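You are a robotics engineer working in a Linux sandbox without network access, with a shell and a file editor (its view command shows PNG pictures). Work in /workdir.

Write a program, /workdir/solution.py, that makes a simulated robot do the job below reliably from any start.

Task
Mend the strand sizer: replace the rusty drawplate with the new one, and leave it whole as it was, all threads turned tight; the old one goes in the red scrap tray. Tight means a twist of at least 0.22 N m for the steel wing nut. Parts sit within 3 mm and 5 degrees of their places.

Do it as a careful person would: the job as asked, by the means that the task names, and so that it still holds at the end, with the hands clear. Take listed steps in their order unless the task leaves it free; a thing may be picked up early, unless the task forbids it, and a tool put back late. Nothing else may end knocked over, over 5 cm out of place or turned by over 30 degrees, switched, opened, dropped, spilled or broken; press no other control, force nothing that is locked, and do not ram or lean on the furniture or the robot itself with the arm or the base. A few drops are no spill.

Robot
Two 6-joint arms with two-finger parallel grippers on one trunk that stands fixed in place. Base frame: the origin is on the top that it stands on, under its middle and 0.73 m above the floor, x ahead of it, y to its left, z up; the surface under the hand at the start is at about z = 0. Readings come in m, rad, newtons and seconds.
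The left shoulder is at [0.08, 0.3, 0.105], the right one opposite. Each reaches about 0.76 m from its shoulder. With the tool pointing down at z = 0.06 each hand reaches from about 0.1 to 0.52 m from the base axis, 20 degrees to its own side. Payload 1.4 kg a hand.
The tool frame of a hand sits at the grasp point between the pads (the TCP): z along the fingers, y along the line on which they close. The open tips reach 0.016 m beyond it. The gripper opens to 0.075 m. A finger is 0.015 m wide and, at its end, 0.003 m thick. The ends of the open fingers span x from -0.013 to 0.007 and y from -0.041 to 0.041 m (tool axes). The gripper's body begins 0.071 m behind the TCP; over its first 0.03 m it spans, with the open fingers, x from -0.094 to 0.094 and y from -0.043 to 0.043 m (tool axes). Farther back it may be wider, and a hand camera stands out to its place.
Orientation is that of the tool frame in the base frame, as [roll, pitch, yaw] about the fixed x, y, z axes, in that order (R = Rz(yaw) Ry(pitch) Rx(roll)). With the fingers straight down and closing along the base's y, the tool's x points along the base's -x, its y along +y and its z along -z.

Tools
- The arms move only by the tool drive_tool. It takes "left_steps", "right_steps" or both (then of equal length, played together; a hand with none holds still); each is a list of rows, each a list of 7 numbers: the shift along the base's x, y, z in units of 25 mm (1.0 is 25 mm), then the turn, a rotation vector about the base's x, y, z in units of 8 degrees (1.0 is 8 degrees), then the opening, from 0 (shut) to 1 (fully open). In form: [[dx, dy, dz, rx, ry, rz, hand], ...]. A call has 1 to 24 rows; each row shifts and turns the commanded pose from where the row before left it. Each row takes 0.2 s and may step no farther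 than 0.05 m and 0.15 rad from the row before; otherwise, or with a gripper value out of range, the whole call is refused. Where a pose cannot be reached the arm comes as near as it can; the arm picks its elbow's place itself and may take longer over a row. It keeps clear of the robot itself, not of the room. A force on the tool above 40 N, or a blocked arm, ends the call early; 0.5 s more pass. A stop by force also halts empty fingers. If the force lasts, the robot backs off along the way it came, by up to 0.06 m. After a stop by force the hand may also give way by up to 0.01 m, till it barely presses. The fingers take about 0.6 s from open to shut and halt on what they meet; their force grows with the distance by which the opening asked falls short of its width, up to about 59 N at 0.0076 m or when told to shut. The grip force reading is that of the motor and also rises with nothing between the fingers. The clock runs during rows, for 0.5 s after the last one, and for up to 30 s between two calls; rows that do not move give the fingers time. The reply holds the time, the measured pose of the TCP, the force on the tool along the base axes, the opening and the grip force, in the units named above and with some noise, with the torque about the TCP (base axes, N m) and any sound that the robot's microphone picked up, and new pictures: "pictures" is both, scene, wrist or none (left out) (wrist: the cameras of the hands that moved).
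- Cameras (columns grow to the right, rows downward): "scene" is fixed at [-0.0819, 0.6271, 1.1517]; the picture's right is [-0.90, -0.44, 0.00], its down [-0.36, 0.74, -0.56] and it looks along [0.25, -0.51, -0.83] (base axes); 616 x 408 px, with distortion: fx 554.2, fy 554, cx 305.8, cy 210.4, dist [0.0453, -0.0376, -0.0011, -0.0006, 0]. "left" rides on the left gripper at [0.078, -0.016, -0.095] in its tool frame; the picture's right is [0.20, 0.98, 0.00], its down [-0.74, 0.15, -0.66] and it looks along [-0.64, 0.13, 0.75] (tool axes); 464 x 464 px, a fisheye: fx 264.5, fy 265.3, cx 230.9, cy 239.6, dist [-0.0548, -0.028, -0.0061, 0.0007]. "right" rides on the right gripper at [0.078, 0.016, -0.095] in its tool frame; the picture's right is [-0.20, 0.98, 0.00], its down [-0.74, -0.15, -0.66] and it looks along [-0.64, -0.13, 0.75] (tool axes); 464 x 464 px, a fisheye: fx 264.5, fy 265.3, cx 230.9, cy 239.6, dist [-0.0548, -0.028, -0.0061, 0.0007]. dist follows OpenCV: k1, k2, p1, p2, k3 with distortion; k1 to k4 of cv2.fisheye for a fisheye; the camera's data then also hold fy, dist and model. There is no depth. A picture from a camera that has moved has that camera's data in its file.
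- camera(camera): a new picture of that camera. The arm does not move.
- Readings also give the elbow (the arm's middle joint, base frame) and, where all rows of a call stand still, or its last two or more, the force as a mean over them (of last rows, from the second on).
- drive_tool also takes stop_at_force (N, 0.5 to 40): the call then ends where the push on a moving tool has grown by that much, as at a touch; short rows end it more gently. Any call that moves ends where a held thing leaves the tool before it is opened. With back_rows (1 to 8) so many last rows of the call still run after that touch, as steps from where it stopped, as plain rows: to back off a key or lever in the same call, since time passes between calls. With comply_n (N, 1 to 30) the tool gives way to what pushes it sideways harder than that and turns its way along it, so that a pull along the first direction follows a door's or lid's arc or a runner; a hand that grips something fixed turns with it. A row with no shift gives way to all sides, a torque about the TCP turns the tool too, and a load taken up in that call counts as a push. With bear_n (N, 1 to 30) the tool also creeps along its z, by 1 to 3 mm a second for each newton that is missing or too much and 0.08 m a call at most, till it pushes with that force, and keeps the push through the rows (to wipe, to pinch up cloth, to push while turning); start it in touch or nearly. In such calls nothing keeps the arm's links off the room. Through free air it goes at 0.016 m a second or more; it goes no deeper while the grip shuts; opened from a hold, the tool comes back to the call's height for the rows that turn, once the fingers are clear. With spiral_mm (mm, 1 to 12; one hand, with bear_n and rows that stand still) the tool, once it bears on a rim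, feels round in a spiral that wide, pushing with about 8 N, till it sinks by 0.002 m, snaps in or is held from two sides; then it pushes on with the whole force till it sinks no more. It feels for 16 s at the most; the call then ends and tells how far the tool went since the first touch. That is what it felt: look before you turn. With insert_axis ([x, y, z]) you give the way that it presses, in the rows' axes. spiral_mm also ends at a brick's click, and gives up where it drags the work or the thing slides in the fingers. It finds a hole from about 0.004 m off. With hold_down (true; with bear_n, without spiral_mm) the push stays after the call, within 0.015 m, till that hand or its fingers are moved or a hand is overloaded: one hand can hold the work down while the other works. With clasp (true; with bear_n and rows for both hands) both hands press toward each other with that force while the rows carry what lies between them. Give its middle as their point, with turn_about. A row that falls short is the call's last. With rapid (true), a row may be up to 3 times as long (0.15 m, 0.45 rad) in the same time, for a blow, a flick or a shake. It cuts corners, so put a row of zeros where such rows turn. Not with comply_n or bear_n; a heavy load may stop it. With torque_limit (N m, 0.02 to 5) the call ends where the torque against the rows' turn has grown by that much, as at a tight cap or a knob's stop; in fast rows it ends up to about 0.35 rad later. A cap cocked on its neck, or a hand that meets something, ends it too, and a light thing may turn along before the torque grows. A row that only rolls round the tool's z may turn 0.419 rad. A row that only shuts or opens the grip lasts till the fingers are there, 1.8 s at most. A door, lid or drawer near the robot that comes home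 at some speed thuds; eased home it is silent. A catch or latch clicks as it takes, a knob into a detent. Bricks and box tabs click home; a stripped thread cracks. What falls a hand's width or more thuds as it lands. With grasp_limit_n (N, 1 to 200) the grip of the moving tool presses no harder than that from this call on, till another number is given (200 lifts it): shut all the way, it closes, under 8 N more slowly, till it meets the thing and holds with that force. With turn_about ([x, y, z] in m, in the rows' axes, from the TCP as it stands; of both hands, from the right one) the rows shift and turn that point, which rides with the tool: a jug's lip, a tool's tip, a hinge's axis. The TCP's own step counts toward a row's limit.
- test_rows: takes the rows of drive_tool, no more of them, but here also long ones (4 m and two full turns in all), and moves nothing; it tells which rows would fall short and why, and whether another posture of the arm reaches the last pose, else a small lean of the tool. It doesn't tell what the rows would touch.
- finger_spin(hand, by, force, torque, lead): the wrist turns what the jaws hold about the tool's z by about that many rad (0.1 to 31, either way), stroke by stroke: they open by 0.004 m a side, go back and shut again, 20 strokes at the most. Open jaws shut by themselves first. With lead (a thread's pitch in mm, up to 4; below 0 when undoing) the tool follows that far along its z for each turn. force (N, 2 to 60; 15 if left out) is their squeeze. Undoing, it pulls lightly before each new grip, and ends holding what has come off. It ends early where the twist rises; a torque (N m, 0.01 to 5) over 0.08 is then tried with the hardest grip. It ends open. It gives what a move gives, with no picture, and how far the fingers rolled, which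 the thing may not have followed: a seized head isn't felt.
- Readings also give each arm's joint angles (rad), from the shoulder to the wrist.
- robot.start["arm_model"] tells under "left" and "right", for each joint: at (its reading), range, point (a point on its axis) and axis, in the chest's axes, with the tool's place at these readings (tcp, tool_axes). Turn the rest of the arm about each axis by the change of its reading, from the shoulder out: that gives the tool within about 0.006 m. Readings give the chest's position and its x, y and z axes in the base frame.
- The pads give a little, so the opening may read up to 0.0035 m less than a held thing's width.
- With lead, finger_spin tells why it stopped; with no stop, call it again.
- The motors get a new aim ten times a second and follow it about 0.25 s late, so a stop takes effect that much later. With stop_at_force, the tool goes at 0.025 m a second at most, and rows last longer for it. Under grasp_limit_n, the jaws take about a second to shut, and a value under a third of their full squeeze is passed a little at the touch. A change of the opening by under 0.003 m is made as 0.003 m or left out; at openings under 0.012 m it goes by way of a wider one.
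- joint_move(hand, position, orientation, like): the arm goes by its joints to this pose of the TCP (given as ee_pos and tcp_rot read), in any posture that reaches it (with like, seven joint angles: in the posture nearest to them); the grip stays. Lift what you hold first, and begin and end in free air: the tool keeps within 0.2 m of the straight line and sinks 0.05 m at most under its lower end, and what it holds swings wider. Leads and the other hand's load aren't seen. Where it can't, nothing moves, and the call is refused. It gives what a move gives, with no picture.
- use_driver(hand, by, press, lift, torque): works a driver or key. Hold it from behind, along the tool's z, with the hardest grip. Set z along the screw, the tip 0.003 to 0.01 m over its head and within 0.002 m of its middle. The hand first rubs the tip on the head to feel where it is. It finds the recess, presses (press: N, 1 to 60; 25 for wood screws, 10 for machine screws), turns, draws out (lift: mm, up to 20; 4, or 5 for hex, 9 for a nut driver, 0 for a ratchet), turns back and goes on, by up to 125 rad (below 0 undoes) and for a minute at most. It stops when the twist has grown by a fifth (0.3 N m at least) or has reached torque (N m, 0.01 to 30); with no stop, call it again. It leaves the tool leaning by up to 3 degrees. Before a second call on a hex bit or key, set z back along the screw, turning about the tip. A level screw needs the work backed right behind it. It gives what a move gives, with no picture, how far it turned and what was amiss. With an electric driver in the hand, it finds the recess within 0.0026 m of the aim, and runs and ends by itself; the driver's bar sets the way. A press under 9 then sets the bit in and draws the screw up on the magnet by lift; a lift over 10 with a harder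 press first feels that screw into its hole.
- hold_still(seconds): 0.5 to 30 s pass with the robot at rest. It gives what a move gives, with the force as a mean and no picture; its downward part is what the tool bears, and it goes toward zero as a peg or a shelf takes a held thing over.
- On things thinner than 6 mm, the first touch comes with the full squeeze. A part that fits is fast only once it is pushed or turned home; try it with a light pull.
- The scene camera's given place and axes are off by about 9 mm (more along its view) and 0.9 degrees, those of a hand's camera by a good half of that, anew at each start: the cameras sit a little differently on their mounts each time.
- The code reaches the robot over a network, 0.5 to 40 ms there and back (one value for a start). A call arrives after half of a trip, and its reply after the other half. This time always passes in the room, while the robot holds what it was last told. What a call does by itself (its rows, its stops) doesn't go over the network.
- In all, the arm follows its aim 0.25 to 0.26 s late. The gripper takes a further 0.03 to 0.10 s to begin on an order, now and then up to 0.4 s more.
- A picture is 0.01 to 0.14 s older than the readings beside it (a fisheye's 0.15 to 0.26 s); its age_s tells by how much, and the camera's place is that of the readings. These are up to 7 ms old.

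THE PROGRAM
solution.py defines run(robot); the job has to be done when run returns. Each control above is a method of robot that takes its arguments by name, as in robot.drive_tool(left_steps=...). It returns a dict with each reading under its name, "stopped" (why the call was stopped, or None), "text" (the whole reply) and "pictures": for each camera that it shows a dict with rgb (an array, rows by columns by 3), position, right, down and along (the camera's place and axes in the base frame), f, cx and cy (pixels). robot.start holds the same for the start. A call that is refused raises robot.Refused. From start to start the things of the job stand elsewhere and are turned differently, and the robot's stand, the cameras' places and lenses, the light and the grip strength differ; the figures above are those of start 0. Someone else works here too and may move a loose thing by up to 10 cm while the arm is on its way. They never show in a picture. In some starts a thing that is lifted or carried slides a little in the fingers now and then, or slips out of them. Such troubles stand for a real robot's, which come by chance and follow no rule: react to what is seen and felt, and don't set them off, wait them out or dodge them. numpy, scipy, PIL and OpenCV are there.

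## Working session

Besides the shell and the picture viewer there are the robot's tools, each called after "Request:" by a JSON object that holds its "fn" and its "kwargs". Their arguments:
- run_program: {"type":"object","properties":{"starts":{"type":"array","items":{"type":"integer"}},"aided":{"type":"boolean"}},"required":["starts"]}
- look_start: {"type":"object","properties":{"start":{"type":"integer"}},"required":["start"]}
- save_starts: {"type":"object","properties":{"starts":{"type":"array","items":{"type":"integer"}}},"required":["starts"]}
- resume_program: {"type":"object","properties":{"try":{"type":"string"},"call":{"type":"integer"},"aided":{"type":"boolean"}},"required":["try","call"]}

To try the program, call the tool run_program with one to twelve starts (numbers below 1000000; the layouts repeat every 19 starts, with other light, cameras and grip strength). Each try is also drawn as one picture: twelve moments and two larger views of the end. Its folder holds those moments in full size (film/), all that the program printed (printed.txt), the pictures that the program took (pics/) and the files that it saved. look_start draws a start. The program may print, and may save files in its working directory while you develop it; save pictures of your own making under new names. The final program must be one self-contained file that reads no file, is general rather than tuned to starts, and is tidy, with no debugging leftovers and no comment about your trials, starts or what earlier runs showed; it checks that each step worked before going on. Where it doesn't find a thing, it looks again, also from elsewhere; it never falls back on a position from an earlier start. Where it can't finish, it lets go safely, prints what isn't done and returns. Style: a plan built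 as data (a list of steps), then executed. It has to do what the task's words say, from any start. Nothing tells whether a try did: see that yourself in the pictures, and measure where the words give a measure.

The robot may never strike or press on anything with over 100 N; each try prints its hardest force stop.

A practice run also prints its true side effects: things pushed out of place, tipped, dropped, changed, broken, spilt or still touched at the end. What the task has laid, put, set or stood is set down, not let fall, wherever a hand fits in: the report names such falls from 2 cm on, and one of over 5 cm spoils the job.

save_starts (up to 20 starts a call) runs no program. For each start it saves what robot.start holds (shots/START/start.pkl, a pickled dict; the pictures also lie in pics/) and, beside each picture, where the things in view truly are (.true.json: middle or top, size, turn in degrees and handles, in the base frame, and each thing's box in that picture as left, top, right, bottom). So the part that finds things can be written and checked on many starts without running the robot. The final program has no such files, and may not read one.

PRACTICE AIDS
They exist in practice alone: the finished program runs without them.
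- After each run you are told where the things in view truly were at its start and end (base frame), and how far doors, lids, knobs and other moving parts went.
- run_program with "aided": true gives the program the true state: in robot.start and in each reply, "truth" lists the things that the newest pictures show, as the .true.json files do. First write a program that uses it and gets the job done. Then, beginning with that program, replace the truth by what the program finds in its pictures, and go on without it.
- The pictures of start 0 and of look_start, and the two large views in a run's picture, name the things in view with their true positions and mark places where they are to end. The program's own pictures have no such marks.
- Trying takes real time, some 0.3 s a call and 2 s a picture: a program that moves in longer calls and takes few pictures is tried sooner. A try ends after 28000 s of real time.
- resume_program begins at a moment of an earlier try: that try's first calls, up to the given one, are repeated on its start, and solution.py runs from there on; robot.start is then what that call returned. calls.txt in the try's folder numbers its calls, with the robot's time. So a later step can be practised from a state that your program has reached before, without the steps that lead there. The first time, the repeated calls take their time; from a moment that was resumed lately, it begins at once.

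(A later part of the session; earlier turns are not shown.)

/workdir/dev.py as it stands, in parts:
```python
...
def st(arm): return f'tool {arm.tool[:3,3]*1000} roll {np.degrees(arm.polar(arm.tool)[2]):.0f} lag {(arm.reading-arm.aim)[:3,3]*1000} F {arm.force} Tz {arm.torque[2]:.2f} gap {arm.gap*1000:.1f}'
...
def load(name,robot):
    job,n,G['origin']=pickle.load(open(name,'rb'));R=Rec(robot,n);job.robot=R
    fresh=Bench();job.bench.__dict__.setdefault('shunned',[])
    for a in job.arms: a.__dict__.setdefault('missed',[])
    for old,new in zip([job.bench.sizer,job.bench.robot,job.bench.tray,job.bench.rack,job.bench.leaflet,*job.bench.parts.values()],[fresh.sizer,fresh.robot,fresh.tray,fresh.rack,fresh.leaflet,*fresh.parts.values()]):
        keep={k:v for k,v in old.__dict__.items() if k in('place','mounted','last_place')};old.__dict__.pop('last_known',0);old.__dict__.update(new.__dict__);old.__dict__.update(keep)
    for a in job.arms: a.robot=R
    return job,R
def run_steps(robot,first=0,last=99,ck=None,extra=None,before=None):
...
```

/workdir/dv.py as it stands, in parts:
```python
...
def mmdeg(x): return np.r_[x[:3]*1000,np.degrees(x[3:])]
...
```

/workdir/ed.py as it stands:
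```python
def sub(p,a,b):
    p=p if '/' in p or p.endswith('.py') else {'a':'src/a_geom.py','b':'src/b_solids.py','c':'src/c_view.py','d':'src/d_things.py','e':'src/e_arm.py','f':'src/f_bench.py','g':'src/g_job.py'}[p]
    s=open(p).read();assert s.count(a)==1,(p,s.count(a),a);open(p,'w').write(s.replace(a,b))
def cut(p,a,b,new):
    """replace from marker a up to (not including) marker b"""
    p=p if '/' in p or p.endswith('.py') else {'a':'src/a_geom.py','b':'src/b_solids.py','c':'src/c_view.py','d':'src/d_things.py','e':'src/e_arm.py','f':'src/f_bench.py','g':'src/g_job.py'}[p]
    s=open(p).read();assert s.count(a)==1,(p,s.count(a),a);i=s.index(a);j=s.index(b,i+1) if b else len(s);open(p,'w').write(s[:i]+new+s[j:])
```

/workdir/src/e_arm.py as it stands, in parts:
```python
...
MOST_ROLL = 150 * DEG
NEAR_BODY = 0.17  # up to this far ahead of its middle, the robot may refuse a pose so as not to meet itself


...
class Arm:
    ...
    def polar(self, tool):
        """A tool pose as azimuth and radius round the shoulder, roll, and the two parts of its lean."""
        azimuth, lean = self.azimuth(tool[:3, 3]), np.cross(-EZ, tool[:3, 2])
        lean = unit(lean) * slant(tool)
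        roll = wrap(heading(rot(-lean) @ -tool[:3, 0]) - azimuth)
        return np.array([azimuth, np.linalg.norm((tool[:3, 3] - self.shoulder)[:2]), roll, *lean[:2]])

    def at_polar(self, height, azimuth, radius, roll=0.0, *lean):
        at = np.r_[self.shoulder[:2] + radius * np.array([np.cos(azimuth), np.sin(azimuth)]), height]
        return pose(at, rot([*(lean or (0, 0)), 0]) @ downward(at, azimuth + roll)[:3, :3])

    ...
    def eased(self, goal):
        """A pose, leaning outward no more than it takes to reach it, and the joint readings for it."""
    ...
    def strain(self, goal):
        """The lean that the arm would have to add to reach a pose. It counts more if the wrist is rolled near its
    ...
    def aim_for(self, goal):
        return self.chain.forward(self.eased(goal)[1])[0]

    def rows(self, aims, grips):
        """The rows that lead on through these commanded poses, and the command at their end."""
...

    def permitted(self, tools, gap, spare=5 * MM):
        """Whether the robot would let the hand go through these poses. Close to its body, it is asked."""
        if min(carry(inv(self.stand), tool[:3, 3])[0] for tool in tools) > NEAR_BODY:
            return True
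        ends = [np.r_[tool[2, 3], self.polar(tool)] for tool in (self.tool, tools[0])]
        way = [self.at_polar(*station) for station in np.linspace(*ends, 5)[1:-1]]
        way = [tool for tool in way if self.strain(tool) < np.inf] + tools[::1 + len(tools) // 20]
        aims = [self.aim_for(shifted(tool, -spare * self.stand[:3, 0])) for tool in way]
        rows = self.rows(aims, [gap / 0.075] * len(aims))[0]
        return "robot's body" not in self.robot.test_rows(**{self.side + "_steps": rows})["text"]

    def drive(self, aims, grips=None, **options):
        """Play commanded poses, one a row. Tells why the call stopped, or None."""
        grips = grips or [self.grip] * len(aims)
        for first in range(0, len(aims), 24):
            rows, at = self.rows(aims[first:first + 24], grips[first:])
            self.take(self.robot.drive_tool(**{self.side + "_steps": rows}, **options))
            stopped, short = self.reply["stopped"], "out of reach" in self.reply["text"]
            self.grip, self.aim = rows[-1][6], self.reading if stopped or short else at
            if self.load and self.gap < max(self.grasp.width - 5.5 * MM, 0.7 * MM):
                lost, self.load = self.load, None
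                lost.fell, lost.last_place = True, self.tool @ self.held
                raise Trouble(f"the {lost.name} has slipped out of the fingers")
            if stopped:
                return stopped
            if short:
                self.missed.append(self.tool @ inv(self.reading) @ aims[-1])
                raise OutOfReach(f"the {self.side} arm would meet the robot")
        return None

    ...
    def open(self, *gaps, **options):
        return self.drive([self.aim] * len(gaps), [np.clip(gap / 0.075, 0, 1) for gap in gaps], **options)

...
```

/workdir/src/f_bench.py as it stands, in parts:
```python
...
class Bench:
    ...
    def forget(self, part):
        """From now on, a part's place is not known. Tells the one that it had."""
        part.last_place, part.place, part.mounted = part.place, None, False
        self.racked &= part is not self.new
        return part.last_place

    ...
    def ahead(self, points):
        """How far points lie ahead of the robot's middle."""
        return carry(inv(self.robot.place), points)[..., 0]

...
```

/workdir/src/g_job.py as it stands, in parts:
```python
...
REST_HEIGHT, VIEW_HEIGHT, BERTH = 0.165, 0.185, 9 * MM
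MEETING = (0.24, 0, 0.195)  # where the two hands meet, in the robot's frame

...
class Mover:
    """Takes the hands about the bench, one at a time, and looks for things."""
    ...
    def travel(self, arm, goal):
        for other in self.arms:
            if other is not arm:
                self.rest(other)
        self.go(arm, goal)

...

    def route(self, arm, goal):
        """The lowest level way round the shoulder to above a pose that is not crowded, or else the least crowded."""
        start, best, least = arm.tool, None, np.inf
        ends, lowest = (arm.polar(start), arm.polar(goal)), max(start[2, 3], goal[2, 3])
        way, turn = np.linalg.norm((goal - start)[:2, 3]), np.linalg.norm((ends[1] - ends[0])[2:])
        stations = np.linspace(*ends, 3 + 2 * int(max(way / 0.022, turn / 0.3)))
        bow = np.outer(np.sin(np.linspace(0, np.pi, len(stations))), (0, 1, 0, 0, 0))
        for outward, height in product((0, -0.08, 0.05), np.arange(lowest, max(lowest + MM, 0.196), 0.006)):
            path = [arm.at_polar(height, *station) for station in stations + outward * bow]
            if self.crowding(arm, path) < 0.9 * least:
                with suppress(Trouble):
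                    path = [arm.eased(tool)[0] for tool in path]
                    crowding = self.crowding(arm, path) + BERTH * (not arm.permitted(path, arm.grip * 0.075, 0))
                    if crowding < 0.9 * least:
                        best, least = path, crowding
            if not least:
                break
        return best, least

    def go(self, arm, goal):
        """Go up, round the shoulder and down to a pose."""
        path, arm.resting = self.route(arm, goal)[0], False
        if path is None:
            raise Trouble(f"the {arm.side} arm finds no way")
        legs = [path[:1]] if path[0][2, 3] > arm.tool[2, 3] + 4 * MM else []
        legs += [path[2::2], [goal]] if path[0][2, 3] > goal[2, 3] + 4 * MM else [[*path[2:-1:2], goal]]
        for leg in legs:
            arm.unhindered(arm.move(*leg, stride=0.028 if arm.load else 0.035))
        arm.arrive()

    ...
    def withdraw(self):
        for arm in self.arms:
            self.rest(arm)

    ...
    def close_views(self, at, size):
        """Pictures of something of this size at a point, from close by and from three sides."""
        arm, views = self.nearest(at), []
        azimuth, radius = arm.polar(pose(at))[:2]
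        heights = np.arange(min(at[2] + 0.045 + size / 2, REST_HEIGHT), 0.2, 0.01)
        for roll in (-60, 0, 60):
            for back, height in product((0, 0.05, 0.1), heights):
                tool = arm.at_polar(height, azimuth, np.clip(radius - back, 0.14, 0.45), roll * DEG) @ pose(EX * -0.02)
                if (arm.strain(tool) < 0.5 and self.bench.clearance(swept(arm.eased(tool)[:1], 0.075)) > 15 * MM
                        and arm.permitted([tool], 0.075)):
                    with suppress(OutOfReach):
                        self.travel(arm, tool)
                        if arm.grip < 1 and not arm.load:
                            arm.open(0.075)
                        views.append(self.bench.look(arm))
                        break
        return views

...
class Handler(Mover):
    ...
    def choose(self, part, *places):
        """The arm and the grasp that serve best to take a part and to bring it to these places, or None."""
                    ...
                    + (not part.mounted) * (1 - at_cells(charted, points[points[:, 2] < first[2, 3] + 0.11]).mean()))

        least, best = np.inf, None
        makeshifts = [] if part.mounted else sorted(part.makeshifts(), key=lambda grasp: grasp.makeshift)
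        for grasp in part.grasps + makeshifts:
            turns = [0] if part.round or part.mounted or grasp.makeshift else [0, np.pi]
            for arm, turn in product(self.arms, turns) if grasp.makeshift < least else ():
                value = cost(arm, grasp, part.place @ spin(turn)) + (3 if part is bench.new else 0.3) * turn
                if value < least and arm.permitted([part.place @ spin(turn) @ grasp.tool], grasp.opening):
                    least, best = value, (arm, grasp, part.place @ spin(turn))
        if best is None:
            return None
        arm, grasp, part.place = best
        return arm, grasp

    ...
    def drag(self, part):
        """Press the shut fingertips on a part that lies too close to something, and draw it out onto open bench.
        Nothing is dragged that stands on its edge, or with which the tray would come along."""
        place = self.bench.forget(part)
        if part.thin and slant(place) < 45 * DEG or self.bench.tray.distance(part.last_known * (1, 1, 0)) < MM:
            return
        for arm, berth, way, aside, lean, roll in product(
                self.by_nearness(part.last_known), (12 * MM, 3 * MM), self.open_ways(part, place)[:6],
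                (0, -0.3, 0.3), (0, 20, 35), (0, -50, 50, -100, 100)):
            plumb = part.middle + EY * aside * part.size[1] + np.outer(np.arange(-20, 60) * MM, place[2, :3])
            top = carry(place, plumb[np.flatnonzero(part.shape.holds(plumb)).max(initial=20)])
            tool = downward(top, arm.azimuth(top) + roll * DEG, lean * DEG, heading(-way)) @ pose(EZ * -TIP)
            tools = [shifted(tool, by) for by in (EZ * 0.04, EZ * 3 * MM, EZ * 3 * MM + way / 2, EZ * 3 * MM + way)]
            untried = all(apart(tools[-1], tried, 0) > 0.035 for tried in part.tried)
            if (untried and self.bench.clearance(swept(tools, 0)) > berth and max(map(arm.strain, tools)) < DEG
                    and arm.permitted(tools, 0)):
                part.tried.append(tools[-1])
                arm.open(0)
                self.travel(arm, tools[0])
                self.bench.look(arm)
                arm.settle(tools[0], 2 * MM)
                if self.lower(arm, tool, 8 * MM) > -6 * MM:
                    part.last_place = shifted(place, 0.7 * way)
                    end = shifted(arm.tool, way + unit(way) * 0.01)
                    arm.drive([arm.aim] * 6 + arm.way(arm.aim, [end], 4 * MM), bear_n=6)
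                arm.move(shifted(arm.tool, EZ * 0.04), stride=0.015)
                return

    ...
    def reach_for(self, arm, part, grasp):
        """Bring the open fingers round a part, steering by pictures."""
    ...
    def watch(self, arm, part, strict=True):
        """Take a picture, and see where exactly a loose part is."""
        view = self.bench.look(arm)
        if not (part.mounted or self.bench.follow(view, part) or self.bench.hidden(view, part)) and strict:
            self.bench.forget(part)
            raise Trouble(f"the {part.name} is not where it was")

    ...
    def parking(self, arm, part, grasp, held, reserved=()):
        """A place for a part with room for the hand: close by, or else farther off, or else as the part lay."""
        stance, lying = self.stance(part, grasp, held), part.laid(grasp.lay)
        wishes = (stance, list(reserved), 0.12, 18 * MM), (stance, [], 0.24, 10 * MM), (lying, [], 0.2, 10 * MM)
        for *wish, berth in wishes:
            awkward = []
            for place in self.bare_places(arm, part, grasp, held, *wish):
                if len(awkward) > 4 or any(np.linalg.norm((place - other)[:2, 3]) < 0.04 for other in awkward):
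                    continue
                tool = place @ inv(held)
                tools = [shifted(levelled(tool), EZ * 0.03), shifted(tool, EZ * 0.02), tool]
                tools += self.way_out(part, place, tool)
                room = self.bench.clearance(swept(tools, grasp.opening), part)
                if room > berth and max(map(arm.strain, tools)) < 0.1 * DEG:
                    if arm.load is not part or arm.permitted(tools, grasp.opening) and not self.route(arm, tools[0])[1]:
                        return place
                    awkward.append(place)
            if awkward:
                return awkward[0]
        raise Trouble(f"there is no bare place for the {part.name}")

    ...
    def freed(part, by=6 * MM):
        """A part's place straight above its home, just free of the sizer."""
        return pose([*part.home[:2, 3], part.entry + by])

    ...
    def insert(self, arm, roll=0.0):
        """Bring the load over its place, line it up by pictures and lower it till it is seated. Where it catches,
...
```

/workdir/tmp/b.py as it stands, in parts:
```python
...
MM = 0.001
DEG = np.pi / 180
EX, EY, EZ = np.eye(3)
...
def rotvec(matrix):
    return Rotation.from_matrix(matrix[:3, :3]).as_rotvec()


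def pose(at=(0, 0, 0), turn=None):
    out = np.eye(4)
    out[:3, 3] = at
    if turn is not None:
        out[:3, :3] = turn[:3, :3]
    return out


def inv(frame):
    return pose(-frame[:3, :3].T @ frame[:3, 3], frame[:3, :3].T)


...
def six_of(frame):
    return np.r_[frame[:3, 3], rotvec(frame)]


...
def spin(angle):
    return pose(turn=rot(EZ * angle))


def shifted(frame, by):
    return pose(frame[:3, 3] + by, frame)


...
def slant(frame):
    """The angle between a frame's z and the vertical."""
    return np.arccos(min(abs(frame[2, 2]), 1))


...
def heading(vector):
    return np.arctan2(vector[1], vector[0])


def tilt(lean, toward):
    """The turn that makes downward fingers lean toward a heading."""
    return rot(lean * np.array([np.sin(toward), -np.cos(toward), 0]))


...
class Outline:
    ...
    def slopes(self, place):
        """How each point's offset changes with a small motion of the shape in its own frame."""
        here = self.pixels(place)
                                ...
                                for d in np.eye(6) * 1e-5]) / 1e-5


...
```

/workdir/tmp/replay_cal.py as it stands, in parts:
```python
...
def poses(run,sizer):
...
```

View /workdir/runs/043_start220/film.png

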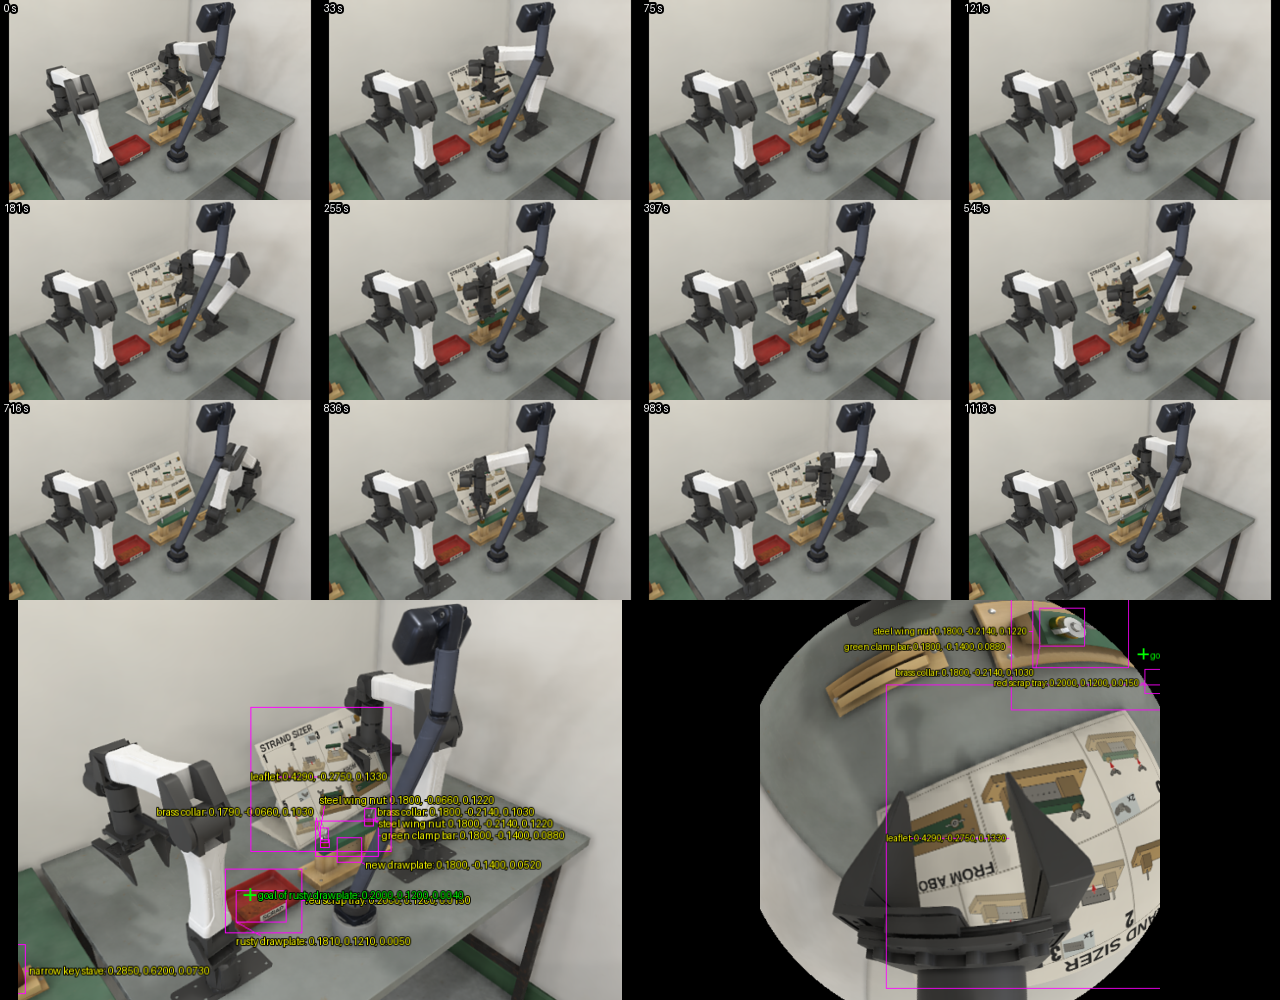

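```bash
cd /workdir && export OMP_NUM_THREADS=1 OPENBLAS_NUM_THREADS=1 && cat > tmp/q43.py <<'EOF'
import sys; sys.path.insert(0,'/workdir')
from dev import *
L=pickle.load(open('runs/043_start220/log.pkl','rb'))
for i in range(343,349):
    n,k,r=L[i]
    print(i,n,len(k.get('right_steps',[])),r.get('right_ee_pos'),r.get('right_elbow'),r.get('right_joint angles'),r.get('right_wrist_force'),r['stopped'])
print(L[346][2]['text'])
for i in range(321,344): print(i,L[i][2]['text'][:150])
for i in range(414,425): print(i,L[i][2]['text'][:330])
EOF
timeout 100 python3 tmp/q43.py; ls runs/043_start220/*.jpg | head -30
```

```text
343 test_rows 20 None None None None None
344 drive_tool 1 [0.171, -0.1323, 0.1593] [0.049, -0.319, 0.3659] [1.04, -0.159, 0.0, 1.824, 1.422, 1.525, -0.438] [-0.3, -1.5, -1.7] None
345 drive_tool 24 [0.2334, -0.5541, 0.1575] [0.1049, -0.3529, 0.364] [-0.867, 0.192, 0.0, 1.48, 1.436, 1.538, -1.037] [-0.5, 1.0, -2.2] None
346 drive_tool 8 [0.1486, -0.6591, 0.1586] [0.1032, -0.4218, 0.3451] [-1.23, 0.426, 0.0, 1.166, 1.508, 1.545, -1.159] [0.3, 0.5, -0.3] stopped in row 8 (right hand): the arm was blocked; the commanded pose is now the measured one
347 drive_tool 1 [0.1499, -0.6594, 0.1632] [0.1019, -0.4189, 0.347] [-1.229, 0.414, 0.0, 1.162, 1.503, 1.545, -1.155] [0.6, -2.1, 1.1] None
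348 test_rows 22 None None None None None
clock: 506.8
left_ee_pos: [0.2698, 0.3279, 0.166]
left_tcp_rot: [-3.095, 0.025, -2.95]
left_wrist_force: [-0.7, 0.7, -0.6]
left_ft_torque: [0.0, -0.01, -0.04]
left_finger_gap: 0.0751
left_finger_force: 0.1
left_joint angles: [-0.173, -0.075, 0.0, 1.731, 1.461, 1.524, 0.017]
left_elbow: [0.06, 0.2999, 0.3681]
right_ee_pos: [0.1486, -0.6591, 0.1586]
right_tcp_rot: [-3.112, 0.042, 3.07]
right_wrist_force: [0.3, 0.5, -0.3]
right_ft_torque: [-0.03, 0.04, -0.01]
right_finger_gap: 0.0333
right_finger_force: 42.6
right_joint angles: [-1.23, 0.426, 0.0, 1.166, 1.508, 1.545, -1.159]
right_elbow: [0.1032, -0.4218, 0.3451]
right joints allow a turn about the tool's z of: [0.349, -0.873]
the right forearm leant on something, up to 11 N
chest position: [-0.0001, 0.0001, 0.105]
chest axes: [[1.0, 0.0, 0.0], [0.0, 1.0, 0.0], [0.0, 0.0, 1.0]]
stops so far: 1
stopped in row 8 (right hand): the arm was blocked; the commanded pose is now the measured one
321 every row is in reach
322 every row is in reach
323 every row is in reach
324 every row is in reach
325 every row is in reach
326 every row is in reach
327 every row is in reach
328 every row is in reach
329 every row is in reach
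330 every row is in reach
331 every row is in reach
332 every row is in reach
333 every row is in reach
334 every row is in reach
335 every row is in reach
336 every row is in reach
337 every row is in reach
338 every row is in reach
339 every row is in reach
340 every row is in reach
341 every row is in reach
342 every row is in reach
343 every row is in reach
414 right hand would fall short: row 4 (row 4: the arm would meet the robot's body; short by 0.01 m and 0.122 rad; no clear posture reaches the last pose from here; it does with the tool turned by [0.017, 0.262, -0.035] rad about the base axes)
415 every row is in reach
416 right hand would fall short: row 4 (row 4: the arm would meet the robot's body; short by 0.009 m and 0.105 rad; no clear posture reaches the last pose from here; it does with the tool turned by [0.017, 0.262, -0.017] rad about the base axes)
417 every row is in reach
418 right hand would fall short: row 4 (row 4: the arm would meet the robot's body; short by 0.007 m and 0.087 rad; no clear posture reaches the last pose from here; it does with the tool turned by [0.017, 0.262, 0.0] rad about the base axes)
419 every row is in reach
420 right hand would fall short: row 4 (row 4: the arm would meet the robot's body; short by 0.012 m and 0.175 rad; no clear posture reaches the last pose from here; it does with the tool turned by [0.052, 0.524, -0.017] rad about the base axes)
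421 right hand would fall short: row 4 (row 4: the arm would meet the robot's body; short by 0.009 m and 0.105 rad; no clear posture reaches the last pose from here; it does with the tool turned by [0.017, 0.262, -0.035] rad about the base axes)
422 right hand would fall short: row 4 (row 4: the arm would meet the robot's body; short by 0.007 m and 0.087 rad; no clear posture reaches the last pose from here; it does with the tool turned by [0.017, 0.262, -0.017] rad about the base axes)
423 right hand would fall short: row 4 (row 4: the arm would meet the robot's body; short by 0.011 m and 0.14 rad; no clear posture reaches the last pose from here; it does with the tool turned by [-0.506, 0.035, -0.087] rad about the base axes)
424 right hand would fall short: row 4 (row 4: the arm would meet the robot's body; short by 0.015 m and 0.279 rad; no clear posture reaches the last pose from here; it does with the tool turned by [-0.297, 0.367, -0.209] rad about the base axes)
runs/043_start220/v0005.jpg
runs/043_start220/v0008.jpg
runs/043_start220/v0011.jpg
runs/043_start220/v0014.jpg
runs/043_start220/v0019.jpg
runs/043_start220/v0021.jpg
runs/043_start220/v0023.jpg
runs/043_start220/v0028.jpg
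runs/043_start220/v0031.jpg
runs/043_start220/v0081.jpg
runs/043_start220/v0096.jpg
runs/043_start220/v0103.jpg
runs/043_start220/v0110.jpg
runs/043_start220/v0113.jpg
runs/043_start220/v0164.jpg
runs/043_start220/v0194.jpg
runs/043_start220/v0201.jpg
runs/043_start220/v0218.jpg
runs/043_start220/v0221.jpg
runs/043_start220/v0225.jpg
runs/043_start220/v0242.jpg
runs/043_start220/v0249.jpg
runs/043_start220/v0258.jpg
runs/043_start220/v0260.jpg
runs/043_start220/v0265.jpg
runs/043_start220/v0282.jpg
runs/043_start220/v0289.jpg
runs/043_start220/v0314.jpg
runs/043_start220/v0316.jpg
runs/043_start220/v0320.jpg
```

```bash
cd /workdir && for s in 11 30 49 68 87 106 125 144 163 182 201 220; do for d in runs/*_start$s; do [ -d $d ] && echo "$d: $(cat $d/printed.txt $d/out.txt 2>/dev/null | grep -c 'would meet the robot$') $(grep -h 'choose.*new plate' $d/out.txt 2>/dev/null | head -1 | cut -c1-120)"; done; done 2>/dev/null
cat > solution.py <<'EOF'
import sys,os; sys.path.insert(0,'/workdir'); sys.path.insert(0,'/workdir/tmp')
import dev
from dev import *
def extra(job,R):
    arm=job.arms[1];part=job.bench.new;job.withdraw()
    print('range',arm.chain.range[5])
    for g in part.grasps:
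        t=part.place@g.tool;h=part.home@g.tool
        ok=[int(arm.permitted([t],g.opening,s*MM)) for s in (-4,-2,0,2,4)] if arm.strain(t)<1 else None
        print(g.tool[:3,3]*1000,'lean',np.degrees(slant(t)).round(),'roll',np.degrees(arm.polar(t)[2]).round(),'strain',round(arm.strain(t),3),ok,'home roll',np.degrees(arm.polar(h)[2]).round(),arm.strain(h),arm.strain(job.freed(part)@g.tool))
def run(robot):
    dev.run_steps(robot,7,8,ck='043_start220',extra=extra)
EOF
```

```text
runs/026_start125: 0 
runs/030_start144: 0   choose #255 t=523.9 new plate right [ 0.  0. 50.] w 3/24 makeshift 0.00 lean 0 roll 131
runs/030_start163: 0   choose #255 t=514.2 new plate right [ 0.  0. 50.] w 3/24 makeshift 0.00 lean 0 roll 130
runs/034_start163: 0 
runs/035_start163: 0 
runs/037_start182: 0 
runs/039_start201: 0   choose #253 t=501.0 new plate right [ 0.  0. 50.] w 3/24 makeshift 0.00 lean 0 roll 130
runs/043_start201: 0   choose #301 t=533.4 new plate right [ 0.  0. 50.] w 3/24 makeshift 0.00 lean 0 roll 130
runs/040_start220: 0 
runs/043_start220: 0   choose #424 t=582.0 new plate right [ 0.  0. 50.] w 3/24 makeshift 0.00 lean 0 roll -49
```

Request:
{"fn": "resume_program", "kwargs": {"try": "043_start220", "call": 409, "aided": true}}

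```text
start 220: the program ran to its end; ended at 588 s after 104 calls; force stops 0; side effects: none; picture: runs/044_start220/film.png
truly, at the start (base frame, m): new drawplate middle [0.18, -0.39, 0.034], turned -90.0 degrees; green clamp bar middle [0.18, -0.14, 0.088], turned -90.0 degrees; brass collar middle [0.18, -0.066, 0.103], turned -90.0 degrees; brass collar middle [0.18, -0.214, 0.103], turned -90.0 degrees; steel wing nut middle [0.18, -0.066, 0.122], turned -90.0 degrees; steel wing nut middle [0.18, -0.214, 0.122], turned -90.0 degrees; rusty drawplate middle [0.18, -0.14, 0.052], turned -90.0 degrees; sizer scrap top [0.2, 0.12, 0.004], turned -90.0 degrees; leaflet middle [0.429, -0.275, 0.133], turned -82.0 degrees; red scrap tray middle [0.2, 0.12, 0.015], turned -90.0 degrees; narrow key stave middle [0.285, 0.62, 0.073], turned 180.0 degrees
truly, at the end (base frame, m): new drawplate middle [0.18, -0.39, 0.034], turned -90.0 degrees; green clamp bar middle [0.271, -0.29, 0.008], turned 89.0 degrees; brass collar middle [0.212, -0.52, 0.007], turned 119.0 degrees; brass collar middle [0.121, -0.568, 0.007], turned 90.0 degrees; steel wing nut middle [0.113, -0.469, 0.012], turned 60.0 degrees; steel wing nut middle [0.25, -0.443, 0.012], turned 150.0 degrees; rusty drawplate middle [0.181, 0.121, 0.005], turned -91.0 degrees; sizer scrap top [0.2, 0.12, 0.004], turned -90.0 degrees; leaflet middle [0.429, -0.275, 0.133], turned -82.0 degrees; red scrap tray middle [0.2, 0.12, 0.015], turned -90.0 degrees; narrow key stave middle [0.285, 0.62, 0.073], turned 180.0 degrees
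```

```bash
cd /workdir && cp tmp/solution_040.py solution.py; grep -v "^   !" runs/044_start220/out.txt | cut -c1-200
```

```text
       truth [(' wing nut', -67, -329, 12, 60.0, 0), (' wing nut', 70, -303, 12, 150.0, 0), ('clamp bar', 91, -150, 8, 89.0, 0), ('crap tray', 20, 260, 15, -90.0, 0), ('drawplate', 0, -250, 34, -90.0,
  go #413 t=581.3 tool [  86.98 -193.52  164.85] roll 1 lag [-0.5 -2.3 -0.2] F [-0.9  0.8 -0.4] Tz 0.04 gap 75.1
range [-2.06  2.06]
[ 0.  0. 50.] lean 10.0 roll -49.0 strain 0.0 [1, 1, 1, 1, 1] home roll -145.0 inf inf
[ 0.  0. 50.] lean 5.0 roll -49.0 strain 0.0 [1, 1, 1, 1, 1] home roll -145.0 inf inf
[ 0.  0. 50.] lean 0.0 roll -49.0 strain 0.0 [1, 1, 1, 1, 1] home roll -145.0 inf inf
[ 0.  0. 50.] lean 5.0 roll -49.0 strain 0.0 [1, 1, 1, 1, 1] home roll -145.0 inf inf
[ 0.  0. 50.] lean 10.0 roll -49.0 strain 0.0 [1, 1, 1, 1, 1] home roll -145.0 inf inf
[ 0.  0. 50.] lean 15.0 roll -49.0 strain 0.0 [1, 1, 1, 1, 1] home roll -145.0 inf inf
[ 0. 15. 50.] lean 10.0 roll -54.0 strain 0.0 [1, 1, 1, 1, 1] home roll -147.0 inf inf
[ 0. 15. 50.] lean 5.0 roll -54.0 strain 0.0 [1, 1, 1, 1, 1] home roll -147.0 inf inf
[ 0. 15. 50.] lean 0.0 roll -54.0 strain 0.0 [1, 1, 1, 1, 1] home roll -147.0 inf inf
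[ 0. 15. 50.] lean 5.0 roll -54.0 strain 0.0 [1, 1, 1, 1, 1] home roll -147.0 inf inf
[ 0. 15. 50.] lean 10.0 roll -54.0 strain 0.0 [1, 1, 1, 1, 1] home roll -147.0 inf inf
[ 0. 15. 50.] lean 15.0 roll -54.0 strain 0.0 [1, 1, 1, 1, 1] home roll -147.0 inf inf
[ 0.  0. 50.] lean 10.0 roll 131.0 strain 0.0 [0, 0, 0, 0, 0] home roll 35.0 0.0 0.0
[ 0.  0. 50.] lean 5.0 roll 131.0 strain 0.0 [0, 0, 0, 0, 0] home roll 35.0 0.0 0.0
[ 0.  0. 50.] lean 0.0 roll 131.0 strain 0.004 [1, 0, 0, 0, 0] home roll 35.0 0.0 0.0
[ 0.  0. 50.] lean 5.0 roll 131.0 strain 0.194 [0, 0, 0, 0, 0] home roll 35.0 0.0 0.0
[ 0.  0. 50.] lean 10.0 roll 131.0 strain inf None home roll 35.0 0.0 0.0
[ 0.  0. 50.] lean 15.0 roll 131.0 strain inf None home roll 35.0 0.0 0.0
[  0. -15.  50.] lean 10.0 roll 135.0 strain 0.0 [0, 0, 0, 0, 0] home roll 38.0 0.0 0.0
[  0. -15.  50.] lean 5.0 roll 135.0 strain 0.006 [1, 0, 0, 0, 0] home roll 38.0 0.0 0.0
[  0. -15.  50.] lean 0.0 roll 135.0 strain 0.161 [0, 0, 0, 0, 0] home roll 38.0 0.0 0.0
[  0. -15.  50.] lean 5.0 roll 135.0 strain 0.475 [0, 0, 0, 0, 0] home roll 38.0 0.0 0.0
[  0. -15.  50.] lean 10.0 roll 135.0 strain inf None home roll 38.0 0.0 0.0
[  0. -15.  50.] lean 15.0 roll 135.0 strain inf None home roll 38.0 0.0 0.0
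real 51.515655517578125 cpu 7.706979654
```

```bash
cd /workdir && cat > solution.py <<'EOF'
import sys,os; sys.path.insert(0,'/workdir'); sys.path.insert(0,'/workdir/tmp')
import dev
from dev import *
def extra(job,R):
    arm=job.arms[1];part=job.bench.new;job.withdraw()
    g=part.grasps[14];t=part.place@g.tool;M=(-6,-4,-3,-2,-1,0,2,4)
    for real in (.075,.024,0):
        arm.open(real,real)
        for asked in (.075,0):
            print('real',real,'asked',asked,[int(arm.permitted([t],asked,s*MM)) for s in M],'above',[int(arm.permitted([shifted(t,EZ*.031)],asked,s*MM)) for s in M])
    arm.open(.075)
    job.travel(arm,shifted(t,EZ*.031));arm.open(g.opening);job.watch(arm,part);t=part.place@g.tool
    print('from above',[int(arm.permitted([t],g.opening,s*MM)) for s in M])
    job.reach_for(arm,part,g);t=part.place@g.tool
    print('there',[int(arm.permitted([t],g.opening,s*MM)) for s in M], st(arm))
def run(robot):
    dev.run_steps(robot,7,8,ck='043_start220',extra=extra)
EOF
```

```text
(no output)
```

Request:
{"fn": "resume_program", "kwargs": {"try": "043_start220", "call": 409, "aided": true}}

```text
start 220: the program ran to its end; ended at 608 s after 143 calls; force stops 0; side effects: none; picture: runs/045_start220/film.png
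truly, at the start (base frame, m): new drawplate middle [0.18, -0.39, 0.034], turned -90.0 degrees; green clamp bar middle [0.18, -0.14, 0.088], turned -90.0 degrees; brass collar middle [0.18, -0.066, 0.103], turned -90.0 degrees; brass collar middle [0.18, -0.214, 0.103], turned -90.0 degrees; steel wing nut middle [0.18, -0.066, 0.122], turned -90.0 degrees; steel wing nut middle [0.18, -0.214, 0.122], turned -90.0 degrees; rusty drawplate middle [0.18, -0.14, 0.052], turned -90.0 degrees; sizer scrap top [0.2, 0.12, 0.004], turned -90.0 degrees; leaflet middle [0.429, -0.275, 0.133], turned -82.0 degrees; red scrap tray middle [0.2, 0.12, 0.015], turned -90.0 degrees; narrow key stave middle [0.285, 0.62, 0.073], turned 180.0 degrees
truly, at the end (base frame, m): new drawplate middle [0.18, -0.39, 0.034], turned -90.0 degrees; green clamp bar middle [0.271, -0.29, 0.008], turned 89.0 degrees; brass collar middle [0.212, -0.52, 0.007], turned 119.0 degrees; brass collar middle [0.121, -0.568, 0.007], turned 90.0 degrees; steel wing nut middle [0.113, -0.469, 0.012], turned 60.0 degrees; steel wing nut middle [0.25, -0.443, 0.012], turned 150.0 degrees; rusty drawplate middle [0.181, 0.121, 0.005], turned -91.0 degrees; sizer scrap top [0.2, 0.12, 0.004], turned -90.0 degrees; leaflet middle [0.429, -0.275, 0.133], turned -82.0 degrees; red scrap tray middle [0.2, 0.12, 0.015], turned -90.0 degrees; narrow key stave middle [0.285, 0.62, 0.073], turned 180.0 degrees; narrow key stave middle [0.285, 0.715, 0.073], turned 180.0 degrees
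```

```bash
cd /workdir && cp tmp/solution_040.py solution.py; grep -v "fall short" runs/045_start220/out.txt | cut -c1-200
```

```text
       truth [(' wing nut', -67, -329, 12, 60.0, 0), ('clamp bar', 91, -150, 8, 89.0, 0), ('crap tray', 20, 260, 15, -90.0, 0), ('drawplate', 0, -250, 34, -90.0, 0), ('drawplate', 1, 261, 5, -91.0, 90
  go #413 t=581.3 tool [  87.17 -193.41  165.41] roll 1 lag [-0.3 -2.2  0.4] F [0.8 0.1 1. ] Tz 0.04 gap 75.1
real 0.075 asked 0.075 [1, 1, 1, 0, 0, 0, 0, 0] above [1, 1, 1, 1, 1, 1, 1, 1]
real 0.075 asked 0 [1, 1, 1, 0, 0, 0, 0, 0] above [1, 1, 1, 1, 1, 1, 1, 1]
real 0.024 asked 0.075 [1, 1, 1, 1, 1, 1, 1, 1] above [1, 1, 1, 1, 1, 1, 1, 1]
real 0.024 asked 0 [1, 1, 1, 1, 1, 1, 1, 1] above [1, 1, 1, 1, 1, 1, 1, 1]
real 0 asked 0.075 [1, 1, 1, 1, 1, 1, 1, 1] above [1, 1, 1, 1, 1, 1, 1, 1]
real 0 asked 0 [1, 1, 1, 1, 1, 1, 1, 1] above [1, 1, 1, 1, 1, 1, 1, 1]
  go #527 t=599.9 tool [   0.67 -251.46   87.82] roll 131 lag [ 1.2 -0.6  0.6] F [-0.  -0.5  0.4] Tz 0.04 gap 74.8
  look 529 right tool [   0.37 -251.28   86.94] located False jump [0. 0. 0. 0. 0. 0.]
       truth [(' wing nut', 70, -303, 12, 150.0, 0), ('leaflet', 249, -135, 133, -82.0, 0)]
  follow #529 t=601.3 new plate True [  -0.43 -249.85    6.98   -0.      0.      0.2 ]
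from above [1, 1, 1, 1, 1, 1, 1, 1]
  go #539 t=603.1 tool [   0.37 -250.57   87.62] roll 131 lag [ 0.8 -0.7  0.1] F [-0.2 -0.8  0.8] Tz -0.01 gap 23.8
  look 541 right tool [   0.37 -250.57   87.62] located False jump [0. 0. 0. 0. 0. 0.]
  follow #541 t=603.8 new plate True [  -0.79 -249.42    7.44   -0.      0.      0.31]
  settle #541 t=603.8 miss 1.7 tool [   0.37 -250.57   87.62] roll 131 lag [ 0.8 -0.7  0.1] F [ 0.6 -0.6  0.3] Tz -0.03 gap 23.8
  look 543 right tool [  -1.24 -249.92   59.16] located False jump [0. 0. 0. 0. 0. 0.]
  follow #543 t=606.1 new plate True [  -0.73 -249.61    7.92   -0.      0.      0.21]
  settle #544 t=607.4 miss 0.7 tool [  -1.05 -249.37   58.49] roll 131 lag [ 0.  -1.1  0.4] F [-0.3 -1.2  0.7] Tz -0.01 gap 23.8
there [1, 1, 1, 1, 1, 1, 1, 1] tool [  -1.05 -249.37   58.49] roll 131 lag [ 0.  -1.1  0.4] F [-0.3 -1.2  0.7] Tz -0.01 gap 23.8
real 99.14231753349304 cpu 10.369667111
```

```bash
cd /workdir && cat > tmp/e42.py <<'EOF'
import sys; sys.path.insert(0,'/workdir')
from ed import *
cut('e','    def permitted(self, tools, gap, spare=5 * MM):','    def drive(self, aims','''    def trial(self, tools):
        """What the robot says of a way through these poses, taken a little closer to it. Nothing moves."""
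        ends = [np.r_[tool[2, 3], self.polar(tool)] for tool in (self.tool, tools[0])]
        way = [self.at_polar(*station) for station in np.linspace(*ends, 5)[1:-1]]
        way = [tool for tool in way if self.strain(tool) < np.inf] + tools[::1 + len(tools) // 20]
        aims = [self.aim_for(shifted(tool, -3 * MM * self.stand[:3, 0])) for tool in way]
        return self.robot.test_rows(**{self.side + "_steps": self.rows(aims, [self.grip] * len(aims))[0]})["text"]

''')
sub('e','NEAR_BODY = 0.17  # up to this far ahead of its middle, the robot may refuse a pose so as not to meet itself\n','')
sub('g','''MEETING = (''','''NEAR_BODY = 0.19  # up to this far ahead of its middle, the robot may refuse a pose so as not to meet itself
MEETING = (''')
sub('g','''    def route(self, arm, goal):''','''    def permitted(self, arm, tools, gap=None):
        """Whether the robot would let a hand go through these poses. Close to its body, it is asked. It goes by the
        opening that the fingers have, so a resting hand first takes on the one that is meant."""
        if self.bench.ahead([tool[:3, 3] for tool in tools]).min() > NEAR_BODY:
            return True
        if arm.resting and gap is not None and abs(arm.gap - gap) > 15 * MM:
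            arm.open(gap)
        answer, (other,) = arm.trial(tools), set(self.arms) - {arm}
        return not ("robot's body" in answer or "other arm" in answer and other.resting)

    def route(self, arm, goal):''')
cut('g','''    def route(self, arm, goal):''','''    def go(self, arm, goal):''','''    def route(self, arm, goal):
        """The lowest level way round the shoulder to above a pose that is not crowded, or else the least crowded.
        Where the hand does not get there at such a height, the way slopes."""
        start, best, least = arm.tool, None, np.inf
        ends, lowest = (arm.polar(start), arm.polar(goal)), max(start[2, 3], goal[2, 3])
        way, turn = np.linalg.norm((goal - start)[:2, 3]), np.linalg.norm((ends[1] - ends[0])[2:])
        along = np.linspace(0, 1, 3 + 2 * int(max(way / 0.022, turn / 0.3)))
        stations, bow = np.linspace(*ends, len(along)), np.outer(np.sin(np.pi * along), (0, 1, 0, 0, 0))
        levels = [np.full(len(along), height) for height in np.arange(lowest, max(lowest + MM, 0.196), 0.006)]
        slope = np.maximum(start[2, 3] + (goal - start)[2, 3] * along ** 3, goal[2, 3])
        for outward, heights in chain(product((0, -0.08, 0.05), levels), [(0, slope), (0.05, slope)]):
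            path = [arm.at_polar(height, *station) for height, station in zip(heights, stations + outward * bow)]
            if self.crowding(arm, path) < 0.9 * least:
                with suppress(Trouble):
                    path = [arm.eased(tool)[0] for tool in path]
                    crowding = self.crowding(arm, path) + BERTH * (not self.permitted(arm, path))
                    if crowding < 0.9 * least:
                        best, least = path, crowding
            if not least:
                break
        return best, least

''')
sub('g','and arm.permitted([tool], 0.075)):','and self.permitted(arm, [tool])):')
sub('g','and arm.permitted([part.place @ spin(turn) @ grasp.tool], grasp.opening):','and self.permitted(arm, [part.place @ spin(turn) @ grasp.tool], grasp.opening):')
sub('g','and arm.permitted(tools, 0)):','and self.permitted(arm, tools, 0)):')
sub('g','arm.permitted(tools, grasp.opening) and not self.route','self.permitted(arm, tools) and not self.route')
EOF
python3 tmp/e42.py; grep -n "SPAN\b" src/*.py | head -4; export OMP_NUM_THREADS=1 OPENBLAS_NUM_THREADS=1; cat > tmp/qpark.py <<'EOF'
import sys; sys.path.insert(0,'/workdir')
from dev import *
import dev
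Mover.permitted=lambda *a:True
for run in sys.argv[1:]:
    job,n,_=pickle.load(open(f'runs/{run}/ck5.pkl','rb'));b=job.bench;part=b.parts['clamp bar']
    arm,grasp=job.choose(part,job.freed(part))
    t=job.freed(part,10*MM)@grasp.tool;arm.angles=arm.eased(t)[1];b.forget(part);arm.load,arm.grasp,arm.held=part,grasp,inv(grasp.tool)
    old=Mover.route
    def route(s,a,g):
        r=old(s,a,g);print('   route to',(g[:3,3]*1000).round(),'crowding mm',round(r[1]*1000,1),'height',r[0] and round(r[0][1][2,3],3));return r
    Mover.route=route
    print(run,arm.side,mmdeg(six_of(job.parking(arm,part,grasp,arm.held))));Mover.route=old
EOF
timeout 500 python3 tmp/qpark.py 043_start220 043_start201 039_start201 043_start222 043_start231 043_start224
```

```text
src/c_view.py:6:CELL, SPAN = 2.5 * MM, 0.55
src/c_view.py:7:GRID = np.stack(np.meshgrid(*[np.arange(-SPAN, SPAN, CELL)] * 2, [0.0]), axis=-1)[:, :, 0]
src/f_bench.py:13:    index = np.round((points[..., :2] + SPAN) / CELL).astype(int).clip(0, len(cells) - 1)
src/f_bench.py:37:        yield pose([*(np.array(middle) * CELL - SPAN), 0]) @ spin(yaw), (np.sort(sides) + 1) * CELL
   route to [  90. -150.   50.] crowding mm 7.1 height 0.178
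   route to [  40. -490.   50.] crowding mm 3.8 height 0.178
   route to [  90. -450.   50.] crowding mm 121.4 height 0.178
   route to [  -0. -510.   50.] crowding mm 1.3 height 0.178
   route to [ -40. -520.   50.] crowding mm 0.0 height 0.154
043_start220 right [ -40. -520.    0.    0.    0.  -90.]
   route to [  90. -150.   50.] crowding mm 50.9 height 0.178
   route to [ -80. -460.   50.] crowding mm 0.0 height 0.154
043_start201 right [ -80. -460.    0.   -0.   -0. -120.]
   route to [  90. -150.   50.] crowding mm 6.6 height 0.178
   route to [ -80. -440.   50.] crowding mm 0.0 height 0.154
039_start201 right [ -80. -440.    0.   -0.   -0. -105.]
   route to [-100.   70.   50.] crowding mm 0.0 height 0.154
043_start222 right [-100.   70.    0.    0.    0.    0.]
   route to [-100.   -0.   50.] crowding mm 0.0 height 0.154
043_start231 right [-100.   -0.    0.    0.    0.    0.]
   route to [-100.   20.   50.] crowding mm 0.0 height 0.155
043_start224 right [-100.   20.    0.    0.    0.    0.]
```

```bash
cd /workdir && export OMP_NUM_THREADS=1 OPENBLAS_NUM_THREADS=1; cat > tmp/qreach.py <<'EOF'
import sys; sys.path.insert(0,'/workdir')
from dev import *
job,n,_=pickle.load(open('runs/043_start223/end.pkl','rb'))
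for arm in job.arms:
  arm.missed=[];az=heading(arm.stand[:3,0])+(40 if arm.side=='right' else -40)*DEG
  for lean in (0,15,-15):
    for h in (.02,.05,.08,.11,.14,.165,.19):
        row=[]
        for r in np.arange(.08,.171,.01):
            t=arm.at_polar(h,az,r,.9);t=pose(t[:3,3],tilt(lean*DEG,az)@t[:3,:3])
            try: row.append(f'{np.degrees(np.linalg.norm(rotvec(arm.eased(t)[0]@inv(t)))):3.0f}')
            except Trouble: row.append('  -')
        print(arm.side,lean,h,' '.join(row))
EOF
timeout 300 python3 tmp/qreach.py
```

```text
left 0 0.02   0   0   0   0   0   0   0   0   0   0
left 0 0.05   0   0   0   0   0   0   0   0   0   0
left 0 0.08   0   0   0   0   0   0   0   0   0   0
left 0 0.11   0   0   0   0   0   0   0   0   0   0
left 0 0.14   8   3   0   0   0   0   0   0   0   0
left 0 0.165   -  17  12   9   6   4   2   0   0   0
left 0 0.19   -   -  25  19  16  13  11   9   8   7
left 15 0.02   0   0   0   0   0   0   0   0   0   0
left 15 0.05   0   0   0   0   0   0   0   0   0   0
left 15 0.08   0   0   0   0   0   0   0   0   0   0
left 15 0.11   0   0   0   0   0   0   0   0   0   0
left 15 0.14   0   0   0   0   0   0   0   0   0   0
left 15 0.165  41   2   0   0   0   0   0   0   0   0
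left 15 0.19  45   -  10   4   1   0   0   0   0   0
left -15 0.02   0   0   0   0   0   0   0   0   0   0
left -15 0.05   0   0   0   0   0   0   0   0   0   0
left -15 0.08   0   0   0   0   0   0   0   0   0   0
left -15 0.11   0   0   0   0   0   0   0   0   0   0
left -15 0.14  23  18  14  11   9   8   6   5   5   4
left -15 0.165   -  32  27  24  21  19  17  15  14  13
left -15 0.19   -   -  40  34  31  28  26  24  23  22
right 0 0.02   0   0   0   0   0   0   0   0   0   0
right 0 0.05   0   0   0   0   0   0   0   0   0   0
right 0 0.08   0   0   0   0   0   0   0   0   0   0
right 0 0.11   0   0   0   0   0   0   0   0   0   0
right 0 0.14   7   2   0   0   0   0   0   0   0   0
right 0 0.165  56  16  12   8   6   3   2   0   0   0
right 0 0.19   -   -  23  19  15  13  11   9   8   6
right 15 0.02   0   0   0   0   0   0   0   0   0   0
right 15 0.05   0   0   0   0   0   0   0   0   0   0
right 15 0.08   0   0   0   0   0   0   0   0   0   0
right 15 0.11   0   0   0   0   0   0   0   0   0   0
right 15 0.14   0   0   0   0   0   0   0   0   0   0
right 15 0.165   -   1   0   0   0   0   0   0   0   0
right 15 0.19  45   -   8   4   0   0   0   0   0   0
right -15 0.02   0   0   0   0   0   0   0   0   0   0
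right -15 0.05   0   0   0   0   0   0   0   0   0   0
right -15 0.08   0   0   0   0   0   0   0   0   0   0
right -15 0.11   0   0   0   0   0   0   0   0   0   0
right -15 0.14  22  17  14  11   9   7   6   5   5   4
right -15 0.165  70  31  27  23  20  18  17  15  14  13
right -15 0.19   -   -  38  34  30  28  26  24  23  21
```

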